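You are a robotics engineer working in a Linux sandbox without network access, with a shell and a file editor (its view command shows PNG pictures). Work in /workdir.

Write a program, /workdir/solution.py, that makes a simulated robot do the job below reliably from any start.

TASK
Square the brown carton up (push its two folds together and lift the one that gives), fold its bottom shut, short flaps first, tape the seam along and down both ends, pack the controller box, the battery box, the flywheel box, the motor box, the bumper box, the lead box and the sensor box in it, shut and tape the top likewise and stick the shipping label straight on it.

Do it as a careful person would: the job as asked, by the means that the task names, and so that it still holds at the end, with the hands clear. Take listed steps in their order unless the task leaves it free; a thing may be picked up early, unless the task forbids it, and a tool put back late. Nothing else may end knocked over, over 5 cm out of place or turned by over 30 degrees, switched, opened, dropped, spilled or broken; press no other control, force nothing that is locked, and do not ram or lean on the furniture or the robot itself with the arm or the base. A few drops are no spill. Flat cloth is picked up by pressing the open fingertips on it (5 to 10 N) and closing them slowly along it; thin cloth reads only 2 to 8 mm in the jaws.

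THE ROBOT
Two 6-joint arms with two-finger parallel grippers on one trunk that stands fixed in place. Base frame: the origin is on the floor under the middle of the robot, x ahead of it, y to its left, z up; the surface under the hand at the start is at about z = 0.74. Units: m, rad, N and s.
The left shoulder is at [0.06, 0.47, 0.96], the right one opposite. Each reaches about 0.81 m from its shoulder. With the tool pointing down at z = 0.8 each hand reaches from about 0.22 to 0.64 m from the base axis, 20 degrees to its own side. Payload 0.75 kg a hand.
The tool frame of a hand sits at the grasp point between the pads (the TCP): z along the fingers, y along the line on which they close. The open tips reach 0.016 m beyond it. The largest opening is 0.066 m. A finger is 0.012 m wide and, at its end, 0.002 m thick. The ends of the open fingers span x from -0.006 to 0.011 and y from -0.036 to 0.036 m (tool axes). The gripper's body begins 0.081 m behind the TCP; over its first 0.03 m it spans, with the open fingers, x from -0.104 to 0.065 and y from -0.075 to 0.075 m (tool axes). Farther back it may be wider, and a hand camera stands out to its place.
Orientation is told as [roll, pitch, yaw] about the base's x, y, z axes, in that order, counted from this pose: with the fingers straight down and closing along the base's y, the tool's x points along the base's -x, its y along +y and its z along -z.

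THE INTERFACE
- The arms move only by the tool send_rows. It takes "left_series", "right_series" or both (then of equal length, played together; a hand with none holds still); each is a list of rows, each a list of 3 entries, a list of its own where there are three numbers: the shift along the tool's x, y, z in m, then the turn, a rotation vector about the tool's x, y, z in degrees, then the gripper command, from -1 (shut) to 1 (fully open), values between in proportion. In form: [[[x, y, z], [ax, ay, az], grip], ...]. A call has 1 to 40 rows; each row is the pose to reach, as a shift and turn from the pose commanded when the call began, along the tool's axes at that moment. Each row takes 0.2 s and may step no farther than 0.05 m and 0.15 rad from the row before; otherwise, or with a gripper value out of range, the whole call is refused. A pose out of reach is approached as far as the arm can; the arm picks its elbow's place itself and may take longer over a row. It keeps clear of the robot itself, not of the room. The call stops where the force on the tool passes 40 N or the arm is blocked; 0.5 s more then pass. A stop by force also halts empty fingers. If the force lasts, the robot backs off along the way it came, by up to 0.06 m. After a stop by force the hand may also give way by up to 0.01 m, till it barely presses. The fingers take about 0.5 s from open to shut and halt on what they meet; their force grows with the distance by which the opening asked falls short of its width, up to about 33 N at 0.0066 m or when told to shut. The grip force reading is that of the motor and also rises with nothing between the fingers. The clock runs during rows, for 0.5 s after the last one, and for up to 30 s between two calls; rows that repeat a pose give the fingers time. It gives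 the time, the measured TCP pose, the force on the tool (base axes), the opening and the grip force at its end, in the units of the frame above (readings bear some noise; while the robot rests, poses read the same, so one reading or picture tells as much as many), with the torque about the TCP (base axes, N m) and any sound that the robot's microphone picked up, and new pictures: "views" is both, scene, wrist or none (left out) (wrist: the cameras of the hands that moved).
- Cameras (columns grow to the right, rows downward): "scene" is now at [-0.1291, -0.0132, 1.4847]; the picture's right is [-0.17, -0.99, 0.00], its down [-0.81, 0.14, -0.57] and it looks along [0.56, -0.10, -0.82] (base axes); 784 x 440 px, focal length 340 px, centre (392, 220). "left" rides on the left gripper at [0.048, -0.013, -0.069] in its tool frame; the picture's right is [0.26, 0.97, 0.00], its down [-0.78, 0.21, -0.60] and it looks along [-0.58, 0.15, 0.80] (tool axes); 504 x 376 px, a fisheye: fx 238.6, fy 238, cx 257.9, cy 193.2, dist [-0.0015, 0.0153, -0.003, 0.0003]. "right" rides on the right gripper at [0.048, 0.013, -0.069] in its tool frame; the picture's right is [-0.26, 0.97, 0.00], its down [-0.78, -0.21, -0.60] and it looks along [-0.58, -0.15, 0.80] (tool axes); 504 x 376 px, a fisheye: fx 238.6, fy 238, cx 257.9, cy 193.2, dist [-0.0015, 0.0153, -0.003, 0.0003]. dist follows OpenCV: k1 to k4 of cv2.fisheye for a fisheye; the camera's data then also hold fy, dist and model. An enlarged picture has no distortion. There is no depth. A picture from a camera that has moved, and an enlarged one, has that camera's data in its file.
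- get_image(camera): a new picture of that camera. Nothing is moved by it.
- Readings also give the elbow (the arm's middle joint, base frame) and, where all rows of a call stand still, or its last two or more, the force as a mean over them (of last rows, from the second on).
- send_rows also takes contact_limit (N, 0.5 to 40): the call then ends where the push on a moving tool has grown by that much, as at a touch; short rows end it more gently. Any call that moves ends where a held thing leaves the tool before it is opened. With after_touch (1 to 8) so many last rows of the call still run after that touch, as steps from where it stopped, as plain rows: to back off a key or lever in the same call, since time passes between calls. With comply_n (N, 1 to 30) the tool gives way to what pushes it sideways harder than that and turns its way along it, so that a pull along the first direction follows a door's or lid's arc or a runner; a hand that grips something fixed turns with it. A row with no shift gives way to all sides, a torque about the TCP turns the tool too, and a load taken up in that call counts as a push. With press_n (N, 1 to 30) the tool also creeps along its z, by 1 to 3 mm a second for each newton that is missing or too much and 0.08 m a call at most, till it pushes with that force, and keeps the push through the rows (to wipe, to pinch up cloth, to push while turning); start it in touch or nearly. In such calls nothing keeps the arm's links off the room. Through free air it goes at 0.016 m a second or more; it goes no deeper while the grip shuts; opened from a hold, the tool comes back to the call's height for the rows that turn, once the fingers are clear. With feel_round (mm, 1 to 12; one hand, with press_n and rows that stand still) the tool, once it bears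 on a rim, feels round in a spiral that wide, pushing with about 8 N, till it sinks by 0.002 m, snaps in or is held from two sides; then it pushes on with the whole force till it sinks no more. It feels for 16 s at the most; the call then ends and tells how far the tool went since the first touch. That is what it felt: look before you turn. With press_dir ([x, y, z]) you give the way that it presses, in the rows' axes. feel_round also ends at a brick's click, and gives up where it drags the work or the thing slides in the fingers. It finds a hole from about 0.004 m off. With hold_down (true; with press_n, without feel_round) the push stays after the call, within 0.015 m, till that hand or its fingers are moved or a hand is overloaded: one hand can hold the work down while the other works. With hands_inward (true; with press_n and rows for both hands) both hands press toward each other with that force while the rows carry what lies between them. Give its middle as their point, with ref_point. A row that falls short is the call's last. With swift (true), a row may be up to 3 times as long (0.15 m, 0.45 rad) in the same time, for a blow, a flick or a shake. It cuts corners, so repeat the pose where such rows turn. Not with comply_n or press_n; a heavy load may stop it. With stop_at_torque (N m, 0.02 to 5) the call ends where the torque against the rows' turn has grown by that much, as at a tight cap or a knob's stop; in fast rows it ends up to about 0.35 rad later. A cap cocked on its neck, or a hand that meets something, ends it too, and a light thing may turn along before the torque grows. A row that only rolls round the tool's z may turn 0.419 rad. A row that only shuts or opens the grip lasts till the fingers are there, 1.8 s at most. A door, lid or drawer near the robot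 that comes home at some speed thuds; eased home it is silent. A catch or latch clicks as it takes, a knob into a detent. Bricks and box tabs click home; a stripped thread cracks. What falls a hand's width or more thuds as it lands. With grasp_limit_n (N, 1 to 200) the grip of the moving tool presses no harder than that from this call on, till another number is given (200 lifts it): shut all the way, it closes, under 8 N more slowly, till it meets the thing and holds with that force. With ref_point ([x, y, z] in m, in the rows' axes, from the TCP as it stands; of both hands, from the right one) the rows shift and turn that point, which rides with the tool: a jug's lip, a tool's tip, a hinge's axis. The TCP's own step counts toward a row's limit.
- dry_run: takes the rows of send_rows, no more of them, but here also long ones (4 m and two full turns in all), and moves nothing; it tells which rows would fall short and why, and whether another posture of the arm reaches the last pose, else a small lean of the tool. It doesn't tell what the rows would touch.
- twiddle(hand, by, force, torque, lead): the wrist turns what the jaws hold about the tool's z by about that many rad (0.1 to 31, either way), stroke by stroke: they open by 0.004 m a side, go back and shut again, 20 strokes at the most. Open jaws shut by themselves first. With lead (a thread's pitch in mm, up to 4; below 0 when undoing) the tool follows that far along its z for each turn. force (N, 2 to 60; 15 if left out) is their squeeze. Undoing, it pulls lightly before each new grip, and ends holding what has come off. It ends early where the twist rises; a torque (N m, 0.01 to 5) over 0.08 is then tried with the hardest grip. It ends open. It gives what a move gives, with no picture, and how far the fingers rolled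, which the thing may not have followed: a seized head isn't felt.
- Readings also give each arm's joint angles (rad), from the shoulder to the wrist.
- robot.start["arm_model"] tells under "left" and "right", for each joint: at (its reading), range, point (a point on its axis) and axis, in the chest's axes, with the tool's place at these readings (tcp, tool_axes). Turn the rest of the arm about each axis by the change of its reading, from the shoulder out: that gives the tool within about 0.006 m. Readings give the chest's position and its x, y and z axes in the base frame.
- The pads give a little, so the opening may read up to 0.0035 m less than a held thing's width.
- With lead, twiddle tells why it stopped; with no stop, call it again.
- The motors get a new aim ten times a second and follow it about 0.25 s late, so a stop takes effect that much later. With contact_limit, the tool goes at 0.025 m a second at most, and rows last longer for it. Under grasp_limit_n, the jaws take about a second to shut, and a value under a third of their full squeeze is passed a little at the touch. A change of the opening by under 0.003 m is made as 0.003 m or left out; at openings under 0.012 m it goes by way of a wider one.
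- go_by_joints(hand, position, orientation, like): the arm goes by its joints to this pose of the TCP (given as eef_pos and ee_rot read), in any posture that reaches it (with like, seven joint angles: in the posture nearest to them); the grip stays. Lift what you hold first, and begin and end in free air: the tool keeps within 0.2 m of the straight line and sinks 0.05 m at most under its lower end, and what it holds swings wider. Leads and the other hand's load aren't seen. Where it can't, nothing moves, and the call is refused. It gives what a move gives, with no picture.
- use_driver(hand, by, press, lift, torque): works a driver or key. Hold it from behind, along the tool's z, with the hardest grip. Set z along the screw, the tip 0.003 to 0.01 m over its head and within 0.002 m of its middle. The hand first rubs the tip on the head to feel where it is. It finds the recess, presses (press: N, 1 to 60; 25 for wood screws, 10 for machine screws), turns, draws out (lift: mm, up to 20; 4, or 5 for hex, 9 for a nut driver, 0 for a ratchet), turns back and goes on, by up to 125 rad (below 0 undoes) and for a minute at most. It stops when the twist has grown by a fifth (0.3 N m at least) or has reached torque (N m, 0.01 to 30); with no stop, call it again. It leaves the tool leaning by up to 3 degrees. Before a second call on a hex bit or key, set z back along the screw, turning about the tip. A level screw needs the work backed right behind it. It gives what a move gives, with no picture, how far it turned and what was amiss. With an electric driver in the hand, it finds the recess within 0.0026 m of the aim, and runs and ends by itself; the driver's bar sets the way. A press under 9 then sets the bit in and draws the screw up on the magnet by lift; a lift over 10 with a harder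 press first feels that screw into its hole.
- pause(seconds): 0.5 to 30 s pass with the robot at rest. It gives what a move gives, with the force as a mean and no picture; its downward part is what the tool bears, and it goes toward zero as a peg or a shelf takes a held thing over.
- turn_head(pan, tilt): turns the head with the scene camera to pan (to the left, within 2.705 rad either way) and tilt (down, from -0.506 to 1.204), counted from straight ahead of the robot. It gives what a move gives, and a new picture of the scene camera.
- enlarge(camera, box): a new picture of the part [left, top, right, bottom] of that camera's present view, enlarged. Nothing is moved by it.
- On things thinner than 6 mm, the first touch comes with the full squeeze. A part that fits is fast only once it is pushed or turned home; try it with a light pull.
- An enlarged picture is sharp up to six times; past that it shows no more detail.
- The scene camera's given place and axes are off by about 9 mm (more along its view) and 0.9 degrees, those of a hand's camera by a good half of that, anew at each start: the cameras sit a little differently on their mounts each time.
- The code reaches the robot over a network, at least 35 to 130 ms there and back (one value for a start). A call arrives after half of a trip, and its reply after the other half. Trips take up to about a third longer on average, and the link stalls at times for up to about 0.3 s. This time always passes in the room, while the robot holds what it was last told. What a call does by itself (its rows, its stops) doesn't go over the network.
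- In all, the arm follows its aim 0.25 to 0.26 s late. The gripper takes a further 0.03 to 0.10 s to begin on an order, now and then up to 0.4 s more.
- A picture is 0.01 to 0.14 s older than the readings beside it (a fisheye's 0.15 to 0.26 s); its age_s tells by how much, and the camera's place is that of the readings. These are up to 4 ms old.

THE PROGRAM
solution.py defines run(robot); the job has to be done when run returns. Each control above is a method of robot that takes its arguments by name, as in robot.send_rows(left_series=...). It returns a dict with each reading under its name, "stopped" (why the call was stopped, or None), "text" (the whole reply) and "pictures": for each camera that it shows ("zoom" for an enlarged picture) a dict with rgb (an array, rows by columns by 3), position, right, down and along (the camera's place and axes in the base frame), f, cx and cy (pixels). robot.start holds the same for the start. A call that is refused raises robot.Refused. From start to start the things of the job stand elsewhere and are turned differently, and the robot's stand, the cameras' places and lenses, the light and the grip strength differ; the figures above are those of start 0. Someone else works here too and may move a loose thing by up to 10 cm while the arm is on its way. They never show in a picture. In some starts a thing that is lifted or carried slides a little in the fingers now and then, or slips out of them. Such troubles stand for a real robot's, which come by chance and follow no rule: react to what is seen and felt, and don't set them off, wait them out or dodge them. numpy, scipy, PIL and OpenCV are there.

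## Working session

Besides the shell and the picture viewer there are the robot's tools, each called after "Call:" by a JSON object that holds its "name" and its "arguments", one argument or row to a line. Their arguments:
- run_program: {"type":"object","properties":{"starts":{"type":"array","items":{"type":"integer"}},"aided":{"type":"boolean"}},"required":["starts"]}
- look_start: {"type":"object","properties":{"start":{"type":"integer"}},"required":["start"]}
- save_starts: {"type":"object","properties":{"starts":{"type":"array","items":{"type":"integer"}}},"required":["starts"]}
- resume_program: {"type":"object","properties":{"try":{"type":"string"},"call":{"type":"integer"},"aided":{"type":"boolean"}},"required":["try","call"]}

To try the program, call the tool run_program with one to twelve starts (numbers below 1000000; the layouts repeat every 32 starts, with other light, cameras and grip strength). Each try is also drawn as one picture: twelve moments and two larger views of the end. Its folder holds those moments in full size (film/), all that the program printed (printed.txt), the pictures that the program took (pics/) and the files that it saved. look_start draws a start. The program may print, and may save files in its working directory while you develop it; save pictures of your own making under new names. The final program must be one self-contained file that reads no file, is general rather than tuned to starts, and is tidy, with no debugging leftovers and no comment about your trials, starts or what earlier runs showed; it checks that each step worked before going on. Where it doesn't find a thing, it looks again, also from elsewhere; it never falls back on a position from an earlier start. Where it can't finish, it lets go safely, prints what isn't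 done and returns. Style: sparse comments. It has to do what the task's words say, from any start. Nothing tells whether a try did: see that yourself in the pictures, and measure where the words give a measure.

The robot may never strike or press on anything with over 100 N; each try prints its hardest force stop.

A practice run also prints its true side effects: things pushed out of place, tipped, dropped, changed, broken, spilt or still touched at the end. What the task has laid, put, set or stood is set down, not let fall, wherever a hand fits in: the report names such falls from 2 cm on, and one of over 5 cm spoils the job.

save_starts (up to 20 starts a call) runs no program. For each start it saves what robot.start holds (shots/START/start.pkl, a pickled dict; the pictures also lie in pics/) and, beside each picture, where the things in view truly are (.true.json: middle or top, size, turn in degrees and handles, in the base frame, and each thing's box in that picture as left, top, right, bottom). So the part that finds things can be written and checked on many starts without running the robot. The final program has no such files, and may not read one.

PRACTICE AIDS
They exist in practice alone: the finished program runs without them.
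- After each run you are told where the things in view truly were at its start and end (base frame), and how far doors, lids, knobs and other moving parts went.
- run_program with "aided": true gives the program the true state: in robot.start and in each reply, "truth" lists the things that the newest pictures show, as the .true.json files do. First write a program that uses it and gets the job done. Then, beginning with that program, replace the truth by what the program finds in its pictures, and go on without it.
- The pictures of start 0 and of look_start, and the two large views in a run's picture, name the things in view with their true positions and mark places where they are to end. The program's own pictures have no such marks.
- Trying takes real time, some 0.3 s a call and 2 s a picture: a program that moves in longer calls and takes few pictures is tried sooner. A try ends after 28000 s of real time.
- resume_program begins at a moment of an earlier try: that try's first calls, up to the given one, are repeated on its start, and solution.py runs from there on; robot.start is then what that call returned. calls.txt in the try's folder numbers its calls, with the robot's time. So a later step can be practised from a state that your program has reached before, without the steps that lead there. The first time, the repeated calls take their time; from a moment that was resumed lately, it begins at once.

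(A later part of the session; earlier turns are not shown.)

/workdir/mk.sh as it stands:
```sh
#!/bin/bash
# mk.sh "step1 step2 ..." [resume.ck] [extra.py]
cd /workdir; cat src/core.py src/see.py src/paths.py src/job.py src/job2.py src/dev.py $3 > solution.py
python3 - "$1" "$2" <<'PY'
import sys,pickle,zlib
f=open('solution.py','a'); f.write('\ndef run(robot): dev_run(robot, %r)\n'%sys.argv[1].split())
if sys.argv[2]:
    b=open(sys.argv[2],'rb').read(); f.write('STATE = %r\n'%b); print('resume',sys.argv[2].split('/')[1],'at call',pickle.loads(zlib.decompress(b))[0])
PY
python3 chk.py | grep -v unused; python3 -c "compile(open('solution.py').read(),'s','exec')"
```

```bash
cd /workdir && for f in $(grep -l "passed its limit" runs/1[1-4]*/log.txt | tail -12); do echo "== $f"; grep -B3 "passed its limit" $f | cut -c1-130 | head -9; done 2>/dev/null | head -90
```

```text
== runs/117_start33/log.txt
   carton [ 0.416 -0.038] 157 (90, 90, 90, 90) share 0.88 err [ 2. -6.] 0 tilt None bb90 bt50 bw88 fb90 lb90 lt89 lw92 rb90 rt86 r
agree 1.86 {'left': (315, 10, -1), 'right': (315, 0, -1)}
   carton [ 0.416 -0.038] 157 (90, 90, 90, 90) share 0.88 err [ 2. -6.] 0 tilt None bb90 bt50 bw88 fb90 lb90 lt89 lw92 rb90 rt86 r
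   #957 send_rows STOP stopped in row 1 (right hand): the force on the tool passed its limit at 46 N (the readings are from after 
== runs/117_start6/log.txt
  squeeze 0.030 apart 0.4230 F -22 17 z 0.0049 0.0218 171.6
  squeeze 0.036 apart 0.4232 F -25 20 z 0.0050 0.0211 171.7
  squeeze 0.042 apart 0.4223 F -29 23 z 0.0053 0.0210 171.9
   #189 send_rows STOP stopped in row 1 (left hand): the force on the tool passed its limit at 40 N (the readings are from after t
--
   carton [ 0.395 -0.048] 103 (70, 5, 70, 5) share 0.75 err [14. -7.] -2 tilt None bw92 lb58 lw88 rb94 rw88
agree 1.88 {'left': (0,), 'right': (0,)}
   carton [ 0.396 -0.047] 103 (70, 5, 70, 5) share 0.76 err [15. -6.] -2 tilt None bw92 lb58 lw88 rb94 rw88
   #511 pause STOP stopped (left hand): the force on the tool passed its limit at 40 N (the readings are from after the stop); the
== runs/119_start47/log.txt
   tube [ 0.41  -0.003] -90 shear 2 share 0.99 err [-8. -3.] 0 2.0 2.0
touch left 0.4 [ 0.001 -0.002 -0.006] [-12.9  12.   20.2]
touch right -0.2 [ 0.     0.002 -0.007] [-7.  -2.5 15. ]
   #190 send_rows STOP stopped in row 6 (left hand): the force on the tool passed its limit at 40 N (the readings are from after t
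== runs/123_start29/log.txt
  squeeze 0.030 apart 0.4217 F -18 17 z 0.0052 0.0211 171.7
  squeeze 0.036 apart 0.4213 F -23 21 z 0.0046 0.0215 171.6
  squeeze 0.042 apart 0.4218 F -28 24 z 0.0045 0.0212 171.7
   #153 send_rows STOP stopped in row 21 (left hand): the force on the tool passed its limit at 40 N (the readings are from after 
== runs/129_start31/log.txt
   tube [0.377 0.104] -92 shear 2 share 0.98 err [2. 2.] 0 2.0 2.0
touch left -0.8 [-0.    -0.001 -0.005] [-13.5   7.7  18.6]
touch right 0.7 [ 0.002  0.001 -0.005] [-4.5 -3.6 14.7]
   #143 send_rows STOP stopped in row 7 (left hand): the force on the tool passed its limit at 40 N (the readings are from after t
--
  squeeze 0.036 apart 0.4163 F -20 19 z 0.0072 0.0273 178.0
  squeeze 0.042 apart 0.4165 F -23 23 z 0.0068 0.0266 178.0
  squeeze 0.048 apart 0.4167 F -25 26 z 0.0069 0.0263 178.0
   #150 send_rows STOP stopped in row 25 (left hand): the force on the tool passed its limit at 43 N (the readings are from after 
== runs/132_start62/log.txt
  squeeze 0.042 apart 0.4212 F -26 22 z 0.0046 0.0208 172.9
  squeeze 0.048 apart 0.4206 F -29 24 z 0.0045 0.0201 173.2
gives True 0.3955 138.0
   #239 send_rows STOP stopped in row 8 (left hand): the force on the tool passed its limit at 40 N (the readings are from after t
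== runs/136_start56/log.txt
  squeeze 0.030 apart 0.4230 F -23 20 z 0.0063 0.0224 177.6
  squeeze 0.036 apart 0.4225 F -26 20 z 0.0052 0.0217 171.7
  squeeze 0.042 apart 0.4220 F -30 24 z 0.0056 0.0221 171.7
   #257 send_rows STOP stopped in row 1 (left hand): the force on the tool passed its limit at 40 N (the readings are from after t
== runs/136_start94/log.txt
   see controller put [ 3. -1. -1.] yaw -1 share -0.00
pack battery (0, 26, 0, 0.024)
   see battery near [ 2. -1.  0.] yaw 1 share 1.00
   #575 send_rows STOP stopped in row 5 (left hand): the force on the tool passed its limit at 49 N (the readings are from after t
== runs/137_start69/log.txt
   carton [ 0.372 -0.003] 121 (0, 0, 0, 0) share 0.97 err [ 2. -5.] -1 tilt None bb90 bw88 fb90 lb90 lw92 rb92 rw92
pack controller (180, 29, 0, 0.024)
   see controller near [ 2. -2.  0.] yaw -0 share 0.98
   #519 send_rows STOP stopped in row 1 (left hand): the force on the tool passed its limit at 40 N (the readings are from after t
== runs/137_start72/log.txt
  #454 f8 tw-0 read[-122   30  -48] true[-136  -66  -48] psi163 yw-19 F[-5 -3 -7] w21.6
  #455 f0 tw-0 read[-161   32  -47] true[-176  -65  -47] psi163 yw-19 F[ 4  2 -3] w21.6
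  #456 f0 tw-0 read[-169   31   -6] true[-184  -63   -3] psi138 yw-19 F[ 0 -0 -5] w21.6
   #463 send_rows STOP stopped in row 4 (right hand): the force on the tool passed its limit at 40 N (the readings are from after 
== runs/138_start75/log.txt
   swing 0 0.0 0.64
   held shift [ 2. -6. -2.] tilt 40
   lowered 12 [ -9.  10. -20.]
   #719 send_rows STOP stopped in row 2 (left hand): the force on the tool passed its limit at 47 N (the readings are from after t
== runs/143_start79/log.txt
RES 58 -50 0.008 [ 1. 10.  0.]
RES 43 40 0.008 [-10.  -1.   0.]
RES 35 -40 0.008 [1. 9. 0.]
   #294 send_rows STOP stopped in row 4 (left hand): the force on the tool passed its limit at 41 N (the readings are from after t
```

```bash
cd /workdir && ./mk.sh "$(cat ALL)" && cat l.sh && cat ALL
```

```text
undefined self top
#!/bin/bash
# l.sh RUNGLOB [lines] : logs (X exclude, G include, W width)
cd /workdir; for R in $(ls -d runs/${1}*); do echo "== $R"; cut -c1-${W:-170} $R/log.txt | grep -Ev "${X:-^$}" | grep -E "${G:-.}" | tail -${2:-40}; done
calibrate survey clear square stand_up tape_bottom1 turn_round1 tape_bottom2 lay_down turn_upright pack tape_top1 turn_round2 tape_top2 stick_label press_label return_gun
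```

Call:
{"name": "run_program", "arguments": {
  "starts": [110,111,112,113,114,115,116,117,118,119,120,121],
  "aided": true
}}

```text
start 110: the program ran to its end; ended at 2046 s after 1033 calls; force stops 0; side effects: none; picture: runs/148_start110/film.png
truly, at the start (base frame, m): controller box middle [0.47, 0.224, 0.752], turned 98.0 degrees; brown carton inside top [0.3, -0.072, 0.828], turned -82.0 degrees; battery box middle [0.416, 0.322, 0.756], turned -162.0 degrees; flywheel box middle [0.523, 0.024, 0.75], turned 83.0 degrees; motor box middle [0.339, 0.158, 0.759], turned 9.0 degrees; bumper box middle [0.587, 0.307, 0.754], turned -113.0 degrees; lead box middle [0.552, 0.134, 0.753], turned -170.0 degrees; sensor box middle [0.289, 0.304, 0.751], turned -79.0 degrees; shipping label middle [0.734, -0.302, 0.815], turned -80.0 degrees; brown carton left wall middle [0.339, -0.031, 0.749], turned to 2.0 degrees (shut 90.0, open 0.0); brown carton left bottom flap middle [0.25, -0.043, 0.749], turned to 0.0 degrees (shut 90.0, open 0.0); brown carton front bottom flap middle [0.251, -0.078, 0.742], turned to 0.0 degrees (shut 90.0, open 0.0); brown carton back wall middle [0.367, -0.234, 0.752], turned to 178.0 degrees (shut 90.0, open 0.0); brown carton left top flap middle [0.428, -0.019, 0.749], turned to 0.0 degrees (shut 90.0, open 0.0); brown carton front top flap middle [0.437, -0.053, 0.742], turned to 0.0 degrees (shut 90.0, open 0.0); brown carton back bottom flap middle [0.274, -0.247, 0.752], turned to 0.0 degrees (shut 90.0, open 0.0)
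truly, at the end (base frame, m): brown carton middle [0.449, 0.006, 0.792], turned -65.0 degrees; controller box middle [0.334, 0.037, 0.759], turned 116.0 degrees; brown carton inside top [0.371, -0.032, 0.748], turned -65.0 degrees; battery box middle [0.33, 0.03, 0.787], turned 113.0 degrees; flywheel box middle [0.37, -0.034, 0.753], turned 115.0 degrees; motor box middle [0.369, -0.034, 0.782], turned -155.0 degrees; bumper box middle [0.4, -0.098, 0.761], turned 115.0 degrees; lead box middle [0.401, -0.101, 0.788], turned 116.0 degrees; sensor box middle [0.37, -0.035, 0.812], turned -154.0 degrees; shipping label middle [0.404, -0.01, 0.845], turned 25.0 degrees; red tape gun middle [0.44, -0.503, 0.769], turned 24.0 degrees
truly, parts that move: brown carton left wall turns from 90 (shut) to 0 (open) degrees: 2 at the start, 2 to 135 on the way, 91.9 at the end; brown carton left bottom flap turns from 90 (shut) to 0 (open) degrees: 0 at the start, 0 to 154.2 on the way, 89.7 at the end; brown carton front bottom flap turns from 90 (shut) to 0 (open) degrees: 0 at the start, -0.1 to 90.4 on the way, 90 at the end; brown carton back wall turns from 90 (shut) to 0 (open) degrees: 178 at the start, 45 to 178 on the way, 88.1 at the end; brown carton left top flap turns from 90 (shut) to 0 (open) degrees: 0 at the start, 0 to 107.6 on the way, 89.9 at the end; brown carton front top flap turns from 90 (shut) to 0 (open) degrees: 0 at the start, -0.6 to 90.3 on the way, 90.1 at the end; brown carton back bottom flap turns from 90 (shut) to 0 (open) degrees: 0 at the start, -0.5 to 90.4 on the way, 90 at the end; brown carton back top flap turns from 90 (shut) to 0 (open) degrees: 0 at the start, -0.8 to 90.3 on the way, 89.9 at the end

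start 111: the program ran to its end; ended at 2060 s after 1054 calls; force stops 0; side effects: none; picture: runs/148_start111/film.png
truly, at the start (base frame, m): brown carton middle [0.417, -0.005, 0.742], turned -90.0 degrees; controller box middle [0.618, 0.073, 0.752], turned 86.0 degrees; brown carton inside top [0.372, -0.005, 0.828], turned -90.0 degrees; battery box middle [0.416, 0.372, 0.756], turned -53.0 degrees; flywheel box middle [0.635, 0.187, 0.75], turned 124.0 degrees; motor box middle [0.302, 0.339, 0.759], turned 85.0 degrees; bumper box middle [0.543, 0.321, 0.754], turned 68.0 degrees; lead box middle [0.624, -0.093, 0.753], turned 159.0 degrees; sensor box middle [0.314, 0.257, 0.751], turned 73.0 degrees; shipping label middle [0.667, -0.29, 0.815], turned -90.0 degrees; brown carton front bottom flap middle [0.323, -0.005, 0.742], turned to 0.0 degrees (shut 90.0, open 0.0); brown carton back bottom flap middle [0.323, -0.175, 0.752], turned to 0.0 degrees (shut 90.0, open 0.0); brown carton left bottom flap middle [0.327, 0.03, 0.749], turned to 0.0 degrees (shut 90.0, open 0.0); brown carton back wall middle [0.417, -0.175, 0.752], turned to 178.0 degrees (shut 90.0, open 0.0); brown carton left wall middle [0.417, 0.03, 0.749], turned to 2.0 degrees (shut 90.0, open 0.0); brown carton left top flap middle [0.507, 0.03, 0.749], turned to 0.0 degrees (shut 90.0, open 0.0)
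truly, at the end (base frame, m): brown carton middle [0.457, 0.008, 0.792], turned -64.0 degrees; controller box middle [0.345, 0.038, 0.759], turned 116.0 degrees; brown carton inside top [0.379, -0.03, 0.748], turned -64.0 degrees; battery box middle [0.346, 0.033, 0.787], turned 116.0 degrees; flywheel box middle [0.377, -0.031, 0.753], turned 26.0 degrees; motor box middle [0.377, -0.029, 0.782], turned 116.0 degrees; bumper box middle [0.411, -0.099, 0.761], turned -65.0 degrees; lead box middle [0.407, -0.097, 0.788], turned -64.0 degrees; sensor box middle [0.378, -0.026, 0.812], turned -154.0 degrees; shipping label middle [0.41, -0.008, 0.845], turned 25.0 degrees; red tape gun middle [0.438, -0.404, 0.769], turned 6.0 degrees
truly, parts that move: brown carton front bottom flap turns from 90 (shut) to 0 (open) degrees: 0 at the start, -1.5 to 90.4 on the way, 90 at the end; brown carton back bottom flap turns from 90 (shut) to 0 (open) degrees: 0 at the start, -1.5 to 90.3 on the way, 90 at the end; brown carton left bottom flap turns from 90 (shut) to 0 (open) degrees: 0 at the start, -1.7 to 149.8 on the way, 89.7 at the end; brown carton back wall turns from 90 (shut) to 0 (open) degrees: 178 at the start, 45 to 178 on the way, 88 at the end; brown carton left wall turns from 90 (shut) to 0 (open) degrees: 2 at the start, 2 to 95.9 on the way, 92 at the end; brown carton left top flap turns from 90 (shut) to 0 (open) degrees: 0 at the start, -0.9 to 108 on the way, 89.9 at the end; brown carton front top flap turns from 90 (shut) to 0 (open) degrees: 0 at the start, -1.2 to 90.3 on the way, 90.2 at the end; brown carton right bottom flap turns from 90 (shut) to 0 (open) degrees: -0 at the start, -0 to 153.9 on the way, 89.7 at the end

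start 112: the program ran to its end; ended at 2059 s after 1019 calls; force stops 1, the hardest at 42 N; side effects: none; picture: runs/148_start112/film.png
truly, at the start (base frame, m): brown carton middle [0.43, 0.028, 0.742], turned -87.0 degrees; controller box middle [0.382, 0.239, 0.752], turned 6.0 degrees; brown carton inside top [0.386, 0.025, 0.828], turned -87.0 degrees; battery box middle [0.265, 0.237, 0.756], turned 140.0 degrees; flywheel box middle [0.482, 0.298, 0.75], turned -176.0 degrees; motor box middle [0.438, 0.459, 0.759], turned 129.0 degrees; bumper box middle [0.573, 0.382, 0.754], turned 130.0 degrees; lead box middle [0.569, 0.287, 0.753], turned -131.0 degrees; sensor box middle [0.308, 0.329, 0.751], turned 23.0 degrees; shipping label middle [0.667, -0.217, 0.815], turned -88.0 degrees; brown carton front bottom flap middle [0.336, 0.023, 0.742], turned to 0.0 degrees (shut 90.0, open 0.0); brown carton left bottom flap middle [0.338, 0.058, 0.749], turned to 0.0 degrees (shut 90.0, open 0.0); brown carton left wall middle [0.428, 0.063, 0.749], turned to 2.0 degrees (shut 90.0, open 0.0); brown carton back bottom flap middle [0.347, -0.147, 0.752], turned to 0.0 degrees (shut 90.0, open 0.0); brown carton back wall middle [0.44, -0.141, 0.752], turned to 178.0 degrees (shut 90.0, open 0.0); brown carton left top flap middle [0.518, 0.069, 0.749], turned to 0.0 degrees (shut 90.0, open 0.0)
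truly, at the end (base frame, m): brown carton middle [0.448, 0.004, 0.792], turned -64.0 degrees; controller box middle [0.342, 0.024, 0.759], turned 116.0 degrees; brown carton inside top [0.37, -0.034, 0.748], turned -64.0 degrees; battery box middle [0.337, 0.034, 0.787], turned -64.0 degrees; flywheel box middle [0.371, -0.037, 0.753], turned -64.0 degrees; motor box middle [0.371, -0.033, 0.782], turned -64.0 degrees; bumper box middle [0.404, -0.103, 0.779], turned 114.0 degrees; lead box middle [0.403, -0.101, 0.824], turned 117.0 degrees; sensor box middle [0.37, -0.034, 0.812], turned -153.0 degrees; shipping label middle [0.403, -0.013, 0.845], turned 26.0 degrees; red tape gun middle [0.406, -0.355, 0.769], turned 0.0 degrees
truly, parts that move: brown carton front bottom flap turns from 90 (shut) to 0 (open) degrees: 0 at the start, 0 to 90.4 on the way, 90 at the end; brown carton left bottom flap turns from 90 (shut) to 0 (open) degrees: 0 at the start, 0 to 150.3 on the way, 89.7 at the end; brown carton left wall turns from 90 (shut) to 0 (open) degrees: 2 at the start, 2 to 135 on the way, 91.9 at the end; brown carton back bottom flap turns from 90 (shut) to 0 (open) degrees: 0 at the start, -0.3 to 90.3 on the way, 90 at the end; brown carton back wall turns from 90 (shut) to 0 (open) degrees: 178 at the start, 45 to 178 on the way, 88.1 at the end; brown carton left top flap turns from 90 (shut) to 0 (open) degrees: 0 at the start, -0.5 to 106.8 on the way, 89.9 at the end; brown carton front top flap turns from 90 (shut) to 0 (open) degrees: 0 at the start, -0.3 to 90.3 on the way, 90.1 at the end; brown carton right bottom flap turns from 90 (shut) to 0 (open) degrees: -0 at the start, -1 to 154.5 on the way, 89.7 at the end

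start 113: the program ran to its end; ended at 2083 s after 1059 calls; force stops 0; side effects: none; picture: runs/148_start113/film.png
truly, at the start (base frame, m): brown carton middle [0.417, -0.055, 0.742], turned -90.0 degrees; controller box middle [0.416, 0.117, 0.752], turned -9.0 degrees; brown carton inside top [0.372, -0.055, 0.828], turned -90.0 degrees; battery box middle [0.423, 0.321, 0.756], turned -61.0 degrees; flywheel box middle [0.373, 0.203, 0.75], turned 140.0 degrees; motor box middle [0.284, 0.179, 0.759], turned 173.0 degrees; bumper box middle [0.58, 0.295, 0.754], turned 54.0 degrees; lead box middle [0.572, 0.169, 0.753], turned 13.0 degrees; sensor box middle [0.631, 0.06, 0.751], turned -124.0 degrees; shipping label middle [0.667, -0.34, 0.815], turned -90.0 degrees; brown carton left bottom flap middle [0.327, -0.02, 0.749], turned to 0.0 degrees (shut 90.0, open 0.0); brown carton left wall middle [0.417, -0.02, 0.749], turned to 2.0 degrees (shut 90.0, open 0.0); brown carton front bottom flap middle [0.323, -0.055, 0.742], turned to 0.0 degrees (shut 90.0, open 0.0); brown carton back bottom flap middle [0.323, -0.225, 0.752], turned to 0.0 degrees (shut 90.0, open 0.0); brown carton back wall middle [0.417, -0.225, 0.752], turned to 178.0 degrees (shut 90.0, open 0.0); brown carton left top flap middle [0.507, -0.02, 0.749], turned to 0.0 degrees (shut 90.0, open 0.0)
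truly, at the end (base frame, m): brown carton middle [0.44, 0.015, 0.792], turned -61.0 degrees; controller box middle [0.327, 0.036, 0.759], turned -60.0 degrees; brown carton inside top [0.364, -0.027, 0.748], turned -61.0 degrees; battery box middle [0.33, 0.031, 0.787], turned -61.0 degrees; flywheel box middle [0.364, -0.027, 0.753], turned 29.0 degrees; motor box middle [0.364, -0.033, 0.782], turned -151.0 degrees; bumper box middle [0.402, -0.091, 0.761], turned -61.0 degrees; lead box middle [0.404, -0.095, 0.788], turned -60.0 degrees; sensor box middle [0.368, -0.035, 0.812], turned 30.0 degrees; shipping label middle [0.397, -0.003, 0.845], turned 29.0 degrees; red tape gun middle [0.442, -0.456, 0.769], turned 5.0 degrees
truly, parts that move: brown carton left bottom flap turns from 90 (shut) to 0 (open) degrees: 0 at the start, -1.1 to 153.7 on the way, 89.7 at the end; brown carton left wall turns from 90 (shut) to 0 (open) degrees: 2 at the start, 2 to 92.6 on the way, 89.8 at the end; brown carton front bottom flap turns from 90 (shut) to 0 (open) degrees: 0 at the start, 0 to 90.5 on the way, 90 at the end; brown carton back bottom flap turns from 90 (shut) to 0 (open) degrees: 0 at the start, -0.8 to 90.5 on the way, 90 at the end; brown carton back wall turns from 90 (shut) to 0 (open) degrees: 178 at the start, 46 to 178 on the way, 90.2 at the end; brown carton left top flap turns from 90 (shut) to 0 (open) degrees: 0 at the start, -0.9 to 105.7 on the way, 90 at the end; brown carton back top flap turns from 90 (shut) to 0 (open) degrees: 0 at the start, -0.1 to 90.3 on the way, 90 at the end; brown carton right bottom flap turns from 90 (shut) to 0 (open) degrees: -0 at the start, -1 to 154 on the way, 89.7 at the end

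start 114: the program ran to its end; ended at 1918 s after 985 calls; force stops 0; side effects: none; picture: runs/148_start114/film.png
truly, at the start (base frame, m): brown carton middle [0.43, 0.044, 0.742], turned -94.0 degrees; controller box middle [0.581, 0.421, 0.752], turned -50.0 degrees; brown carton inside top [0.385, 0.047, 0.828], turned -94.0 degrees; battery box middle [0.39, 0.246, 0.756], turned 25.0 degrees; flywheel box middle [0.384, 0.362, 0.75], turned -84.0 degrees; motor box middle [0.303, 0.332, 0.759], turned -162.0 degrees; bumper box middle [0.474, 0.473, 0.754], turned -105.0 degrees; lead box middle [0.644, 0.132, 0.753], turned -128.0 degrees; sensor box middle [0.52, 0.328, 0.751], turned -20.0 degrees; shipping label middle [0.709, -0.206, 0.815], turned -105.0 degrees; brown carton back bottom flap middle [0.326, -0.119, 0.752], turned to 0.0 degrees (shut 90.0, open 0.0); brown carton back wall middle [0.42, -0.125, 0.752], turned to 178.0 degrees (shut 90.0, open 0.0); brown carton front bottom flap middle [0.336, 0.05, 0.742], turned to 0.0 degrees (shut 90.0, open 0.0); brown carton left bottom flap middle [0.342, 0.085, 0.749], turned to 0.0 degrees (shut 90.0, open 0.0); brown carton left wall middle [0.432, 0.079, 0.749], turned to 2.0 degrees (shut 90.0, open 0.0); brown carton back top flap middle [0.513, -0.131, 0.752], turned to 0.0 degrees (shut 90.0, open 0.0)
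truly, at the end (base frame, m): brown carton middle [0.441, 0.012, 0.792], turned -61.0 degrees; controller box middle [0.326, 0.033, 0.759], turned 121.0 degrees; brown carton inside top [0.366, -0.03, 0.748], turned -61.0 degrees; battery box middle [0.329, 0.034, 0.787], turned -60.0 degrees; flywheel box middle [0.365, -0.033, 0.753], turned 30.0 degrees; motor box middle [0.364, -0.032, 0.782], turned -150.0 degrees; bumper box middle [0.402, -0.096, 0.761], turned -61.0 degrees; lead box middle [0.401, -0.098, 0.788], turned -60.0 degrees; sensor box middle [0.365, -0.032, 0.812], turned 30.0 degrees; shipping label middle [0.398, -0.008, 0.845], turned 29.0 degrees; red tape gun middle [0.45, -0.321, 0.769], turned -7.0 degrees
truly, parts that move: brown carton back bottom flap turns from 90 (shut) to 0 (open) degrees: 0 at the start, 0 to 90.4 on the way, 90 at the end; brown carton back wall turns from 90 (shut) to 0 (open) degrees: 178 at the start, 45 to 178 on the way, 88.1 at the end; brown carton front bottom flap turns from 90 (shut) to 0 (open) degrees: 0 at the start, -0.3 to 90.4 on the way, 90 at the end; brown carton left bottom flap turns from 90 (shut) to 0 (open) degrees: 0 at the start, -0.7 to 154.3 on the way, 89.7 at the end; brown carton left wall turns from 90 (shut) to 0 (open) degrees: 2 at the start, 2 to 94.7 on the way, 91.9 at the end; brown carton back top flap turns from 90 (shut) to 0 (open) degrees: 0 at the start, 0 to 90.3 on the way, 89.9 at the end; brown carton left top flap turns from 90 (shut) to 0 (open) degrees: 0 at the start, -0.5 to 108.6 on the way, 89.9 at the end; brown carton front top flap turns from 90 (shut) to 0 (open) degrees: 0 at the start, -1.1 to 90.3 on the way, 90.2 at the end

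start 115: the program ran to its end; ended at 2319 s after 1150 calls; force stops 1, the hardest at 40 N; side effects: none; picture: runs/148_start115/film.png
truly, at the start (base frame, m): controller box middle [0.351, 0.132, 0.752], turned 172.0 degrees; brown carton inside top [0.342, -0.073, 0.828], turned -86.0 degrees; battery box middle [0.527, 0.158, 0.756], turned 140.0 degrees; flywheel box middle [0.608, -0.109, 0.75], turned -21.0 degrees; motor box middle [0.377, 0.212, 0.759], turned 175.0 degrees; bumper box middle [0.551, 0.299, 0.754], turned -69.0 degrees; lead box middle [0.633, 0.152, 0.753], turned -56.0 degrees; sensor box middle [0.468, 0.353, 0.751], turned 34.0 degrees; shipping label middle [0.738, -0.342, 0.815], turned -100.0 degrees; brown carton left wall middle [0.385, -0.035, 0.749], turned to 2.0 degrees (shut 90.0, open 0.0); brown carton back wall middle [0.398, -0.24, 0.752], turned to 178.0 degrees (shut 90.0, open 0.0); brown carton front top flap middle [0.481, -0.064, 0.742], turned to 0.0 degrees (shut 90.0, open 0.0); brown carton left top flap middle [0.474, -0.029, 0.749], turned to 0.0 degrees (shut 90.0, open 0.0); brown carton front bottom flap middle [0.293, -0.076, 0.742], turned to 0.0 degrees (shut 90.0, open 0.0); brown carton back top flap middle [0.491, -0.234, 0.752], turned to 0.0 degrees (shut 90.0, open 0.0); brown carton left bottom flap middle [0.295, -0.041, 0.749], turned to 0.0 degrees (shut 90.0, open 0.0)
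truly, at the end (base frame, m): brown carton middle [0.445, 0.008, 0.792], turned -64.0 degrees; controller box middle [0.331, 0.038, 0.759], turned 117.0 degrees; brown carton inside top [0.367, -0.03, 0.748], turned -64.0 degrees; battery box middle [0.332, 0.038, 0.787], turned 115.0 degrees; flywheel box middle [0.368, -0.031, 0.753], turned 116.0 degrees; motor box middle [0.367, -0.03, 0.782], turned -64.0 degrees; bumper box middle [0.4, -0.097, 0.761], turned -64.0 degrees; lead box middle [0.399, -0.095, 0.788], turned 116.0 degrees; sensor box middle [0.369, -0.031, 0.812], turned -154.0 degrees; shipping label middle [0.399, -0.009, 0.845], turned 27.0 degrees; red tape gun middle [0.492, -0.473, 0.769], turned 29.0 degrees
truly, parts that move: brown carton left wall turns from 90 (shut) to 0 (open) degrees: 2 at the start, 2 to 101 on the way, 92 at the end; brown carton back wall turns from 90 (shut) to 0 (open) degrees: 178 at the start, 45 to 178 on the way, 88 at the end; brown carton front top flap turns from 90 (shut) to 0 (open) degrees: 0 at the start, -0.9 to 90.3 on the way, 90.3 at the end; brown carton left top flap turns from 90 (shut) to 0 (open) degrees: 0 at the start, -0.1 to 106 on the way, 90 at the end; brown carton front bottom flap turns from 90 (shut) to 0 (open) degrees: 0 at the start, -1.1 to 90.4 on the way, 90 at the end; brown carton back top flap turns from 90 (shut) to 0 (open) degrees: 0 at the start, -1.3 to 90.3 on the way, 89.9 at the end; brown carton left bottom flap turns from 90 (shut) to 0 (open) degrees: 0 at the start, -1.2 to 153.6 on the way, 89.7 at the end; brown carton right bottom flap turns from 90 (shut) to 0 (open) degrees: -0 at the start, -0.4 to 154.9 on the way, 89.7 at the end

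start 116: the program ran to its end; ended at 2067 s after 1018 calls; force stops 0; side effects: none; picture: runs/148_start116/film.png
truly, at the start (base frame, m): brown carton middle [0.496, -0.028, 0.742], turned -92.0 degrees; controller box middle [0.562, 0.157, 0.752], turned -98.0 degrees; brown carton inside top [0.452, -0.027, 0.828], turned -92.0 degrees; battery box middle [0.473, 0.286, 0.756], turned -98.0 degrees; flywheel box middle [0.591, 0.299, 0.75], turned -29.0 degrees; motor box middle [0.306, 0.152, 0.759], turned -30.0 degrees; bumper box middle [0.448, 0.177, 0.754], turned -45.0 degrees; lead box middle [0.647, 0.18, 0.753], turned 112.0 degrees; sensor box middle [0.319, 0.242, 0.751], turned -82.0 degrees; shipping label middle [0.741, -0.242, 0.815], turned -88.0 degrees; brown carton front bottom flap middle [0.402, -0.025, 0.742], turned to 0.0 degrees (shut 90.0, open 0.0); brown carton left bottom flap middle [0.407, 0.01, 0.749], turned to 0.0 degrees (shut 90.0, open 0.0); brown carton back bottom flap middle [0.398, -0.195, 0.752], turned to 0.0 degrees (shut 90.0, open 0.0); brown carton left wall middle [0.497, 0.007, 0.749], turned to 2.0 degrees (shut 90.0, open 0.0); brown carton back wall middle [0.492, -0.198, 0.752], turned to 178.0 degrees (shut 90.0, open 0.0); brown carton left top flap middle [0.587, 0.005, 0.749], turned to 0.0 degrees (shut 90.0, open 0.0)
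truly, at the end (base frame, m): brown carton middle [0.449, 0.007, 0.792], turned -64.0 degrees; controller box middle [0.336, 0.036, 0.759], turned 117.0 degrees; brown carton inside top [0.371, -0.031, 0.748], turned -64.0 degrees; battery box middle [0.335, 0.036, 0.787], turned -65.0 degrees; flywheel box middle [0.37, -0.033, 0.753], turned 116.0 degrees; motor box middle [0.37, -0.033, 0.782], turned 26.0 degrees; bumper box middle [0.4, -0.098, 0.761], turned 116.0 degrees; lead box middle [0.402, -0.097, 0.788], turned -64.0 degrees; sensor box middle [0.369, -0.033, 0.812], turned 26.0 degrees; shipping label middle [0.407, -0.013, 0.845], turned 25.0 degrees; red tape gun middle [0.436, -0.432, 0.769], turned -5.0 degrees
truly, parts that move: brown carton front bottom flap turns from 90 (shut) to 0 (open) degrees: 0 at the start, -0.1 to 90.4 on the way, 90 at the end; brown carton left bottom flap turns from 90 (shut) to 0 (open) degrees: 0 at the start, -0.1 to 152.2 on the way, 89.7 at the end; brown carton back bottom flap turns from 90 (shut) to 0 (open) degrees: 0 at the start, -0.7 to 90.3 on the way, 90 at the end; brown carton left wall turns from 90 (shut) to 0 (open) degrees: 2 at the start, 2 to 94.2 on the way, 92 at the end; brown carton back wall turns from 90 (shut) to 0 (open) degrees: 178 at the start, 45 to 178 on the way, 88 at the end; brown carton left top flap turns from 90 (shut) to 0 (open) degrees: 0 at the start, -0.6 to 107.2 on the way, 89.9 at the end; brown carton front top flap turns from 90 (shut) to 0 (open) degrees: 0 at the start, -0.4 to 90.3 on the way, 90.1 at the end; brown carton right bottom flap turns from 90 (shut) to 0 (open) degrees: -0 at the start, -1.8 to 154.1 on the way, 89.7 at the end

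start 117: the program ran to its end; ended at 2107 s after 1080 calls; force stops 0; side effects: none; picture: runs/148_start117/film.png
truly, at the start (base frame, m): brown carton middle [0.395, -0.134, 0.742], turned -84.0 degrees; controller box middle [0.665, 0.241, 0.752], turned 156.0 degrees; brown carton inside top [0.35, -0.138, 0.828], turned -84.0 degrees; battery box middle [0.361, 0.234, 0.756], turned -113.0 degrees; flywheel box middle [0.604, -0.122, 0.75], turned -20.0 degrees; motor box middle [0.286, 0.108, 0.759], turned 107.0 degrees; bumper box middle [0.399, 0.078, 0.754], turned 85.0 degrees; lead box middle [0.592, 0.141, 0.753], turned -17.0 degrees; sensor box middle [0.595, -0.032, 0.751], turned 137.0 degrees; shipping label middle [0.712, -0.375, 0.815], turned -118.0 degrees; brown carton back bottom flap middle [0.319, -0.312, 0.752], turned to 0.0 degrees (shut 90.0, open 0.0); brown carton back wall middle [0.413, -0.303, 0.752], turned to 178.0 degrees (shut 90.0, open 0.0); brown carton front bottom flap middle [0.302, -0.143, 0.742], turned to 0.0 degrees (shut 90.0, open 0.0); brown carton left bottom flap middle [0.302, -0.108, 0.749], turned to 0.0 degrees (shut 90.0, open 0.0); brown carton left wall middle [0.391, -0.099, 0.749], turned to 2.0 degrees (shut 90.0, open 0.0); brown carton back top flap middle [0.506, -0.293, 0.752], turned to 0.0 degrees (shut 90.0, open 0.0)
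truly, at the end (base frame, m): brown carton middle [0.455, 0.009, 0.792], turned -64.0 degrees; controller box middle [0.343, 0.04, 0.759], turned -64.0 degrees; brown carton inside top [0.377, -0.028, 0.748], turned -64.0 degrees; battery box middle [0.343, 0.041, 0.787], turned -64.0 degrees; flywheel box middle [0.378, -0.028, 0.753], turned -155.0 degrees; motor box middle [0.379, -0.03, 0.782], turned 114.0 degrees; bumper box middle [0.411, -0.095, 0.761], turned 115.0 degrees; lead box middle [0.409, -0.093, 0.788], turned -65.0 degrees; sensor box middle [0.378, -0.03, 0.812], turned 25.0 degrees; shipping label middle [0.412, -0.008, 0.845], turned 25.0 degrees; red tape gun middle [0.479, -0.483, 0.769], turned -5.0 degrees
truly, parts that move: brown carton back bottom flap turns from 90 (shut) to 0 (open) degrees: 0 at the start, -1.5 to 90.3 on the way, 90 at the end; brown carton back wall turns from 90 (shut) to 0 (open) degrees: 178 at the start, 45 to 178 on the way, 88 at the end; brown carton front bottom flap turns from 90 (shut) to 0 (open) degrees: 0 at the start, -0.6 to 90.4 on the way, 90 at the end; brown carton left bottom flap turns from 90 (shut) to 0 (open) degrees: 0 at the start, -2.4 to 151.2 on the way, 89.7 at the end; brown carton left wall turns from 90 (shut) to 0 (open) degrees: 2 at the start, 2 to 94.2 on the way, 92.1 at the end; brown carton back top flap turns from 90 (shut) to 0 (open) degrees: 0 at the start, 0 to 90.3 on the way, 89.9 at the end; brown carton right bottom flap turns from 90 (shut) to 0 (open) degrees: -0 at the start, -0.7 to 154.5 on the way, 89.7 at the end; brown carton left top flap turns from 90 (shut) to 0 (open) degrees: 0 at the start, -0.6 to 102.4 on the way, 89.9 at the end

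start 118: the program ran to its end; ended at 2031 s after 996 calls; force stops 0; side effects: none; picture: runs/148_start118/film.png
truly, at the start (base frame, m): brown carton middle [0.423, -0.097, 0.742], turned -80.0 degrees; controller box middle [0.297, 0.32, 0.752], turned 102.0 degrees; brown carton inside top [0.379, -0.104, 0.828], turned -80.0 degrees; battery box middle [0.581, 0.065, 0.756], turned -154.0 degrees; flywheel box middle [0.384, 0.187, 0.75], turned -80.0 degrees; motor box middle [0.294, 0.232, 0.759], turned 176.0 degrees; bumper box middle [0.575, 0.171, 0.754], turned 161.0 degrees; lead box middle [0.562, 0.29, 0.753], turned 117.0 degrees; sensor box middle [0.482, 0.099, 0.751], turned -21.0 degrees; shipping label middle [0.728, -0.33, 0.815], turned -61.0 degrees; brown carton left bottom flap middle [0.329, -0.077, 0.749], turned to 0.0 degrees (shut 90.0, open 0.0); brown carton front bottom flap middle [0.331, -0.113, 0.742], turned to 0.0 degrees (shut 90.0, open 0.0); brown carton left wall middle [0.417, -0.062, 0.749], turned to 2.0 degrees (shut 90.0, open 0.0); brown carton back bottom flap middle [0.359, -0.28, 0.752], turned to 0.0 degrees (shut 90.0, open 0.0); brown carton back wall middle [0.452, -0.264, 0.752], turned to 178.0 degrees (shut 90.0, open 0.0); brown carton left top flap middle [0.506, -0.047, 0.749], turned to 0.0 degrees (shut 90.0, open 0.0)
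truly, at the end (base frame, m): brown carton middle [0.45, 0.007, 0.792], turned -64.0 degrees; controller box middle [0.338, 0.036, 0.759], turned -65.0 degrees; brown carton inside top [0.372, -0.032, 0.748], turned -64.0 degrees; battery box middle [0.337, 0.034, 0.787], turned -63.0 degrees; flywheel box middle [0.371, -0.031, 0.753], turned -154.0 degrees; motor box middle [0.37, -0.033, 0.782], turned -156.0 degrees; bumper box middle [0.402, -0.097, 0.761], turned 115.0 degrees; lead box middle [0.404, -0.099, 0.788], turned 116.0 degrees; sensor box middle [0.371, -0.034, 0.812], turned 25.0 degrees; shipping label middle [0.408, -0.012, 0.845], turned 26.0 degrees; red tape gun middle [0.416, -0.482, 0.769], turned -12.0 degrees
truly, parts that move: brown carton left bottom flap turns from 90 (shut) to 0 (open) degrees: 0 at the start, -1 to 153.2 on the way, 89.7 at the end; brown carton front bottom flap turns from 90 (shut) to 0 (open) degrees: 0 at the start, -0.3 to 90.4 on the way, 90 at the end; brown carton left wall turns from 90 (shut) to 0 (open) degrees: 2 at the start, 2 to 94.7 on the way, 91.9 at the end; brown carton back bottom flap turns from 90 (shut) to 0 (open) degrees: 0 at the start, 0 to 90.4 on the way, 90 at the end; brown carton back wall turns from 90 (shut) to 0 (open) degrees: 178 at the start, 45 to 178 on the way, 88.1 at the end; brown carton left top flap turns from 90 (shut) to 0 (open) degrees: 0 at the start, -0.9 to 106.8 on the way, 89.9 at the end; brown carton right bottom flap turns from 90 (shut) to 0 (open) degrees: -0 at the start, -0.5 to 154.6 on the way, 89.7 at the end; brown carton front top flap turns from 90 (shut) to 0 (open) degrees: 0 at the start, -0.7 to 90.3 on the way, 90.2 at the end

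start 119: the program ran to its end; ended at 2271 s after 1133 calls; force stops 0; side effects: none; picture: runs/148_start119/film.png
truly, at the start (base frame, m): controller box middle [0.385, 0.13, 0.752], turned 87.0 degrees; brown carton inside top [0.372, -0.105, 0.828], turned -90.0 degrees; battery box middle [0.44, 0.241, 0.756], turned -60.0 degrees; flywheel box middle [0.621, 0.062, 0.75], turned -53.0 degrees; motor box middle [0.353, 0.263, 0.759], turned 11.0 degrees; bumper box middle [0.548, 0.226, 0.754], turned -31.0 degrees; lead box middle [0.513, 0.047, 0.753], turned 5.0 degrees; sensor box middle [0.614, -0.055, 0.751], turned -48.0 degrees; shipping label middle [0.667, -0.39, 0.815], turned -90.0 degrees; brown carton left bottom flap middle [0.327, -0.07, 0.749], turned to 0.0 degrees (shut 90.0, open 0.0); brown carton front bottom flap middle [0.323, -0.105, 0.742], turned to 0.0 degrees (shut 90.0, open 0.0); brown carton left wall middle [0.417, -0.07, 0.749], turned to 2.0 degrees (shut 90.0, open 0.0); brown carton back bottom flap middle [0.323, -0.275, 0.752], turned to 0.0 degrees (shut 90.0, open 0.0); brown carton back wall middle [0.417, -0.275, 0.752], turned to 178.0 degrees (shut 90.0, open 0.0); brown carton left top flap middle [0.507, -0.07, 0.749], turned to 0.0 degrees (shut 90.0, open 0.0); brown carton front top flap middle [0.511, -0.105, 0.742], turned to 0.0 degrees (shut 90.0, open 0.0)
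truly, at the end (base frame, m): brown carton middle [0.447, 0.003, 0.792], turned -65.0 degrees; controller box middle [0.333, 0.038, 0.759], turned 116.0 degrees; brown carton inside top [0.368, -0.034, 0.748], turned -65.0 degrees; battery box middle [0.337, 0.034, 0.787], turned 114.0 degrees; flywheel box middle [0.366, -0.036, 0.753], turned 25.0 degrees; motor box middle [0.368, -0.035, 0.782], turned 25.0 degrees; bumper box middle [0.398, -0.103, 0.761], turned -65.0 degrees; lead box middle [0.399, -0.1, 0.788], turned 115.0 degrees; sensor box middle [0.368, -0.038, 0.812], turned 25.0 degrees; shipping label middle [0.406, -0.016, 0.845], turned 25.0 degrees; red tape gun middle [0.434, -0.505, 0.769], turned 5.0 degrees
truly, parts that move: brown carton left bottom flap turns from 90 (shut) to 0 (open) degrees: 0 at the start, -0.2 to 151.8 on the way, 89.7 at the end; brown carton front bottom flap turns from 90 (shut) to 0 (open) degrees: 0 at the start, -1.5 to 90.4 on the way, 90 at the end; brown carton left wall turns from 90 (shut) to 0 (open) degrees: 2 at the start, 2 to 92.5 on the way, 91.9 at the end; brown carton back bottom flap turns from 90 (shut) to 0 (open) degrees: 0 at the start, -1.5 to 90.3 on the way, 90 at the end; brown carton back wall turns from 90 (shut) to 0 (open) degrees: 178 at the start, 45 to 178 on the way, 88.1 at the end; brown carton left top flap turns from 90 (shut) to 0 (open) degrees: 0 at the start, -1 to 108.4 on the way, 89.9 at the end; brown carton front top flap turns from 90 (shut) to 0 (open) degrees: 0 at the start, -1 to 90.3 on the way, 90.2 at the end; brown carton right bottom flap turns from 90 (shut) to 0 (open) degrees: -0 at the start, -1.3 to 152.9 on the way, 89.7 at the end

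start 120: the program ran to its end; ended at 2066 s after 1045 calls; force stops 0; side effects: none; picture: runs/148_start120/film.png
truly, at the start (base frame, m): controller box middle [0.65, 0.165, 0.752], turned -78.0 degrees; brown carton inside top [0.426, 0.038, 0.828], turned -112.0 degrees; battery box middle [0.309, 0.258, 0.756], turned 151.0 degrees; flywheel box middle [0.597, 0.356, 0.75], turned -126.0 degrees; motor box middle [0.295, 0.152, 0.759], turned 20.0 degrees; bumper box middle [0.469, 0.36, 0.754], turned 4.0 degrees; lead box middle [0.602, -0.204, 0.753], turned -1.0 degrees; sensor box middle [0.569, 0.23, 0.751], turned -103.0 degrees; shipping label middle [0.721, -0.313, 0.815], turned -89.0 degrees; brown carton back bottom flap middle [0.317, -0.101, 0.752], turned to 0.0 degrees (shut 90.0, open 0.0); brown carton back wall middle [0.404, -0.136, 0.752], turned to 178.0 degrees (shut 90.0, open 0.0); brown carton left bottom flap middle [0.397, 0.088, 0.749], turned to 0.0 degrees (shut 90.0, open 0.0); brown carton front bottom flap middle [0.38, 0.057, 0.742], turned to 0.0 degrees (shut 90.0, open 0.0); brown carton back top flap middle [0.49, -0.171, 0.752], turned to 0.0 degrees (shut 90.0, open 0.0); brown carton left wall middle [0.481, 0.054, 0.749], turned to 2.0 degrees (shut 90.0, open 0.0); brown carton front top flap middle [0.554, -0.014, 0.742], turned to 0.0 degrees (shut 90.0, open 0.0)
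truly, at the end (base frame, m): brown carton middle [0.45, 0.005, 0.792], turned -64.0 degrees; controller box middle [0.335, 0.03, 0.759], turned 117.0 degrees; brown carton inside top [0.372, -0.033, 0.748], turned -64.0 degrees; battery box middle [0.335, 0.032, 0.787], turned -63.0 degrees; flywheel box middle [0.369, -0.032, 0.753], turned 26.0 degrees; motor box middle [0.37, -0.032, 0.782], turned 119.0 degrees; lead box middle [0.403, -0.103, 0.788], turned 117.0 degrees; sensor box middle [0.371, -0.035, 0.812], turned 28.0 degrees; shipping label middle [0.407, -0.012, 0.845], turned 27.0 degrees; red tape gun middle [0.479, -0.418, 0.769], turned -5.0 degrees
truly, parts that move: brown carton back bottom flap turns from 90 (shut) to 0 (open) degrees: 0 at the start, 0 to 90.3 on the way, 90 at the end; brown carton back wall turns from 90 (shut) to 0 (open) degrees: 178 at the start, 45 to 178 on the way, 88.1 at the end; brown carton left bottom flap turns from 90 (shut) to 0 (open) degrees: 0 at the start, 0 to 151.3 on the way, 89.7 at the end; brown carton front bottom flap turns from 90 (shut) to 0 (open) degrees: 0 at the start, -0.4 to 90.4 on the way, 90 at the end; brown carton back top flap turns from 90 (shut) to 0 (open) degrees: 0 at the start, -1.1 to 90.3 on the way, 90 at the end; brown carton left wall turns from 90 (shut) to 0 (open) degrees: 2 at the start, 2 to 135 on the way, 91.9 at the end; brown carton front top flap turns from 90 (shut) to 0 (open) degrees: 0 at the start, -0.4 to 90.3 on the way, 90.1 at the end; brown carton left top flap turns from 90 (shut) to 0 (open) degrees: 0 at the start, -0.3 to 100.1 on the way, 89.9 at the end

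start 121: the program ran to its end; ended at 2174 s after 1073 calls; force stops 0; side effects: none; picture: runs/148_start121/film.png
truly, at the start (base frame, m): controller box middle [0.411, 0.373, 0.752], turned 168.0 degrees; brown carton inside top [0.422, -0.005, 0.828], turned -90.0 degrees; battery box middle [0.361, 0.228, 0.756], turned 16.0 degrees; flywheel box middle [0.703, 0.179, 0.75], turned -179.0 degrees; motor box middle [0.448, 0.202, 0.759], turned -4.0 degrees; bumper box middle [0.67, 0.309, 0.754], turned 30.0 degrees; lead box middle [0.611, 0.164, 0.753], turned -140.0 degrees; sensor box middle [0.533, 0.296, 0.751], turned -47.0 degrees; shipping label middle [0.717, -0.29, 0.815], turned -90.0 degrees; brown carton back bottom flap middle [0.373, -0.175, 0.752], turned to 0.0 degrees (shut 90.0, open 0.0); brown carton front bottom flap middle [0.373, -0.005, 0.742], turned to 0.0 degrees (shut 90.0, open 0.0); brown carton back wall middle [0.467, -0.175, 0.752], turned to 178.0 degrees (shut 90.0, open 0.0); brown carton left bottom flap middle [0.377, 0.03, 0.749], turned to 0.0 degrees (shut 90.0, open 0.0); brown carton left wall middle [0.467, 0.03, 0.749], turned to 2.0 degrees (shut 90.0, open 0.0); brown carton back top flap middle [0.561, -0.175, 0.752], turned to 0.0 degrees (shut 90.0, open 0.0); brown carton front top flap middle [0.561, -0.005, 0.742], turned to 0.0 degrees (shut 90.0, open 0.0)
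truly, at the end (base frame, m): brown carton middle [0.482, 0.006, 0.792], turned -63.0 degrees; controller box middle [0.37, 0.033, 0.759], turned 118.0 degrees; brown carton inside top [0.405, -0.034, 0.748], turned -63.0 degrees; battery box middle [0.369, 0.033, 0.787], turned -64.0 degrees; flywheel box middle [0.405, -0.034, 0.753], turned -153.0 degrees; motor box middle [0.406, -0.038, 0.782], turned -152.0 degrees; bumper box middle [0.438, -0.099, 0.761], turned -63.0 degrees; lead box middle [0.438, -0.099, 0.788], turned 117.0 degrees; sensor box middle [0.404, -0.039, 0.812], turned 27.0 degrees; shipping label middle [0.441, -0.014, 0.845], turned 27.0 degrees; red tape gun middle [0.485, -0.404, 0.769], turned 6.0 degrees
truly, parts that move: brown carton back bottom flap turns from 90 (shut) to 0 (open) degrees: 0 at the start, 0 to 90.3 on the way, 90 at the end; brown carton front bottom flap turns from 90 (shut) to 0 (open) degrees: 0 at the start, 0 to 90.4 on the way, 90 at the end; brown carton back wall turns from 90 (shut) to 0 (open) degrees: 178 at the start, 45 to 178 on the way, 88 at the end; brown carton left bottom flap turns from 90 (shut) to 0 (open) degrees: 0 at the start, -1.3 to 148 on the way, 89.7 at the end; brown carton left wall turns from 90 (shut) to 0 (open) degrees: 2 at the start, 2 to 93.9 on the way, 92 at the end; brown carton back top flap turns from 90 (shut) to 0 (open) degrees: 0 at the start, 0 to 90.3 on the way, 89.9 at the end; brown carton front top flap turns from 90 (shut) to 0 (open) degrees: 0 at the start, 0 to 90.3 on the way, 90.2 at the end; brown carton right bottom flap turns from 90 (shut) to 0 (open) degrees: -0 at the start, -0.7 to 153.9 on the way, 89.7 at the end
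```

```bash
cd /workdir && for d in runs/148_*; do echo "== $d: $(tail -1 $d/log.txt | cut -c1-100)"; grep -E "STOP|Trouble|FAIL|thud|fallen gun" $d/log.txt | cut -c1-140; done; grep -n "pack bumper" -A22 runs/148_start112/log.txt | cut -c1-150
```

```text
== runs/148_start110: DONE
   #95 send_rows STOP stopped in row 6 (left hand): the held thing left the tool; the commanded pose is now the measured one
   #405 send_rows STOP stopped in row 15 (right hand): the held thing left the tool; the commanded pose is now the measured one
   #405 send_rows: heard: thud
fallen gun [ 0.402 -0.533] 16 (0, 0, 0.029) [([0.437, -0.502, 0.886], 26.0, 3)]
== runs/148_start111: DONE
== runs/148_start112: DONE
   #108 send_rows STOP stopped in row 1 (left hand): the held thing left the tool; the commanded pose is now the measured one
   #564 send_rows STOP stopped in row 4 (left hand): the held thing left the tool; the commanded pose is now the measured one
   #564 send_rows: heard: thud
   #621 send_rows STOP stopped in row 2 (left hand): the force on the tool passed its limit at 42 N (the readings are from after the stop); 
== runs/148_start113: DONE
   #547 send_rows STOP stopped in row 17 (left hand): the held thing left the tool; the commanded pose is now the measured one
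== runs/148_start114: DONE
== runs/148_start115: DONE
   #222 send_rows STOP stopped in row 6 (right hand): the force on the tool passed its limit at 40 N (the readings are from after the stop);
== runs/148_start116: DONE
== runs/148_start117: DONE
== runs/148_start118: DONE
== runs/148_start119: DONE
fallen gun [ 0.438 -0.52 ] 6 (0, 0, 0.029) [([0.516, -0.499, 0.769], 5.0, 0)]
== runs/148_start120: DONE
== runs/148_start121: DONE
222:pack bumper (180, -14, 0, -0.02)
223-   see bumper near [6. 4. 0.] yaw 0 share 0.86
224-   grasp bumper left (180, -14, 0, -0.02) finger-truth y -7 box [6. 4. 0.] lag [ 2. -1.  1.] w -1.1
225-   carton [ 0.376 -0.013] 121 (0, 0, 0, 0) share 0.95 err [10. -1.] 0 tilt None bb90 bw88 fb90 lb90 lw92 rb90 rw92
226-   swing -72 0.093 0.18
227-   held shift [-25.  -6.  27.] tilt 129
228-   #621 send_rows STOP stopped in row 2 (left hand): the force on the tool passed its limit at 42 N (the readings are from after the stop); the
229-   lowered 4 [-22.  20. -46.]
230-   see bumper put [ -5.   8. -18.] yaw -8 share 1.00
231:pack bumper (0, -14, 0, -0.02)
232-   see bumper near [6. 4. 0.] yaw -6 share 0.92
233:pack bumper (270, -14, 0, -0.02)
234-   see bumper near [6. 4. 0.] yaw -6 share 0.96
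235-   grasp bumper left (270, -14, 0, -0.02) finger-truth y -6 box [6. 5. 0.] lag [2. 0. 1.] w -1.1
236-   carton [ 0.376 -0.013] 121 (0, 0, 0, 0) share 0.93 err [10. -1.] 0 tilt None bb90 bw88 fb90 lb90 lw92 rb90 rw92
237-   swing -8 0.0 0.58
238-   held shift [ 3. -7. -3.] tilt 130
239-   lowered -8 [-0.  0. -6.]
240-   see bumper put [ 8.  2. -1.] yaw 3 share -0.00
241-pack lead (0, -14, 0, -0.02)
242-   see lead near [6. 4. 0.] yaw 1 share 1.00
243-   grasp lead left (0, -14, 0, -0.02) finger-truth y 2 box [7. 3. 0.] lag [-1. -2.  0.] w -1.0
244-   carton [ 0.376 -0.013] 121 (0, 0, 0, 0) share 0.95 err [10. -1.] 0 tilt None bb90 bw88 fb90 lb90 lw92 rb90 rw92
245-   swing -8 0.0 0.49
246-   held shift [-0. -5. -2.] tilt 40
247-   lowered -4 [ 1.  1. -6.]
248-   see lead put [ 7.  4. -3.] yaw 0 share 0.00
249-pack sensor (90, 8, 0, 0.0)
250-   see sensor near [7. 1. 0.] yaw 0 share 0.93
251-   grasp sensor left (90, 8, 0, 0.0) finger-truth y 7 box [7. 1. 0.] lag [-0.  1. -0.] w -2.2
252-   carton [ 0.376 -0.013] 121 (0, 0, 0, 0) share 0.95 err [10. -1.] 0 tilt None bb90 bw88 fb90 lb90 lw92 rb90 rw92
253-   swing 0 0.0 0.51
254-   held shift [ 4. -7. -1.] tilt 18
255-   lowered -8 [-0.  2. -8.]
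```

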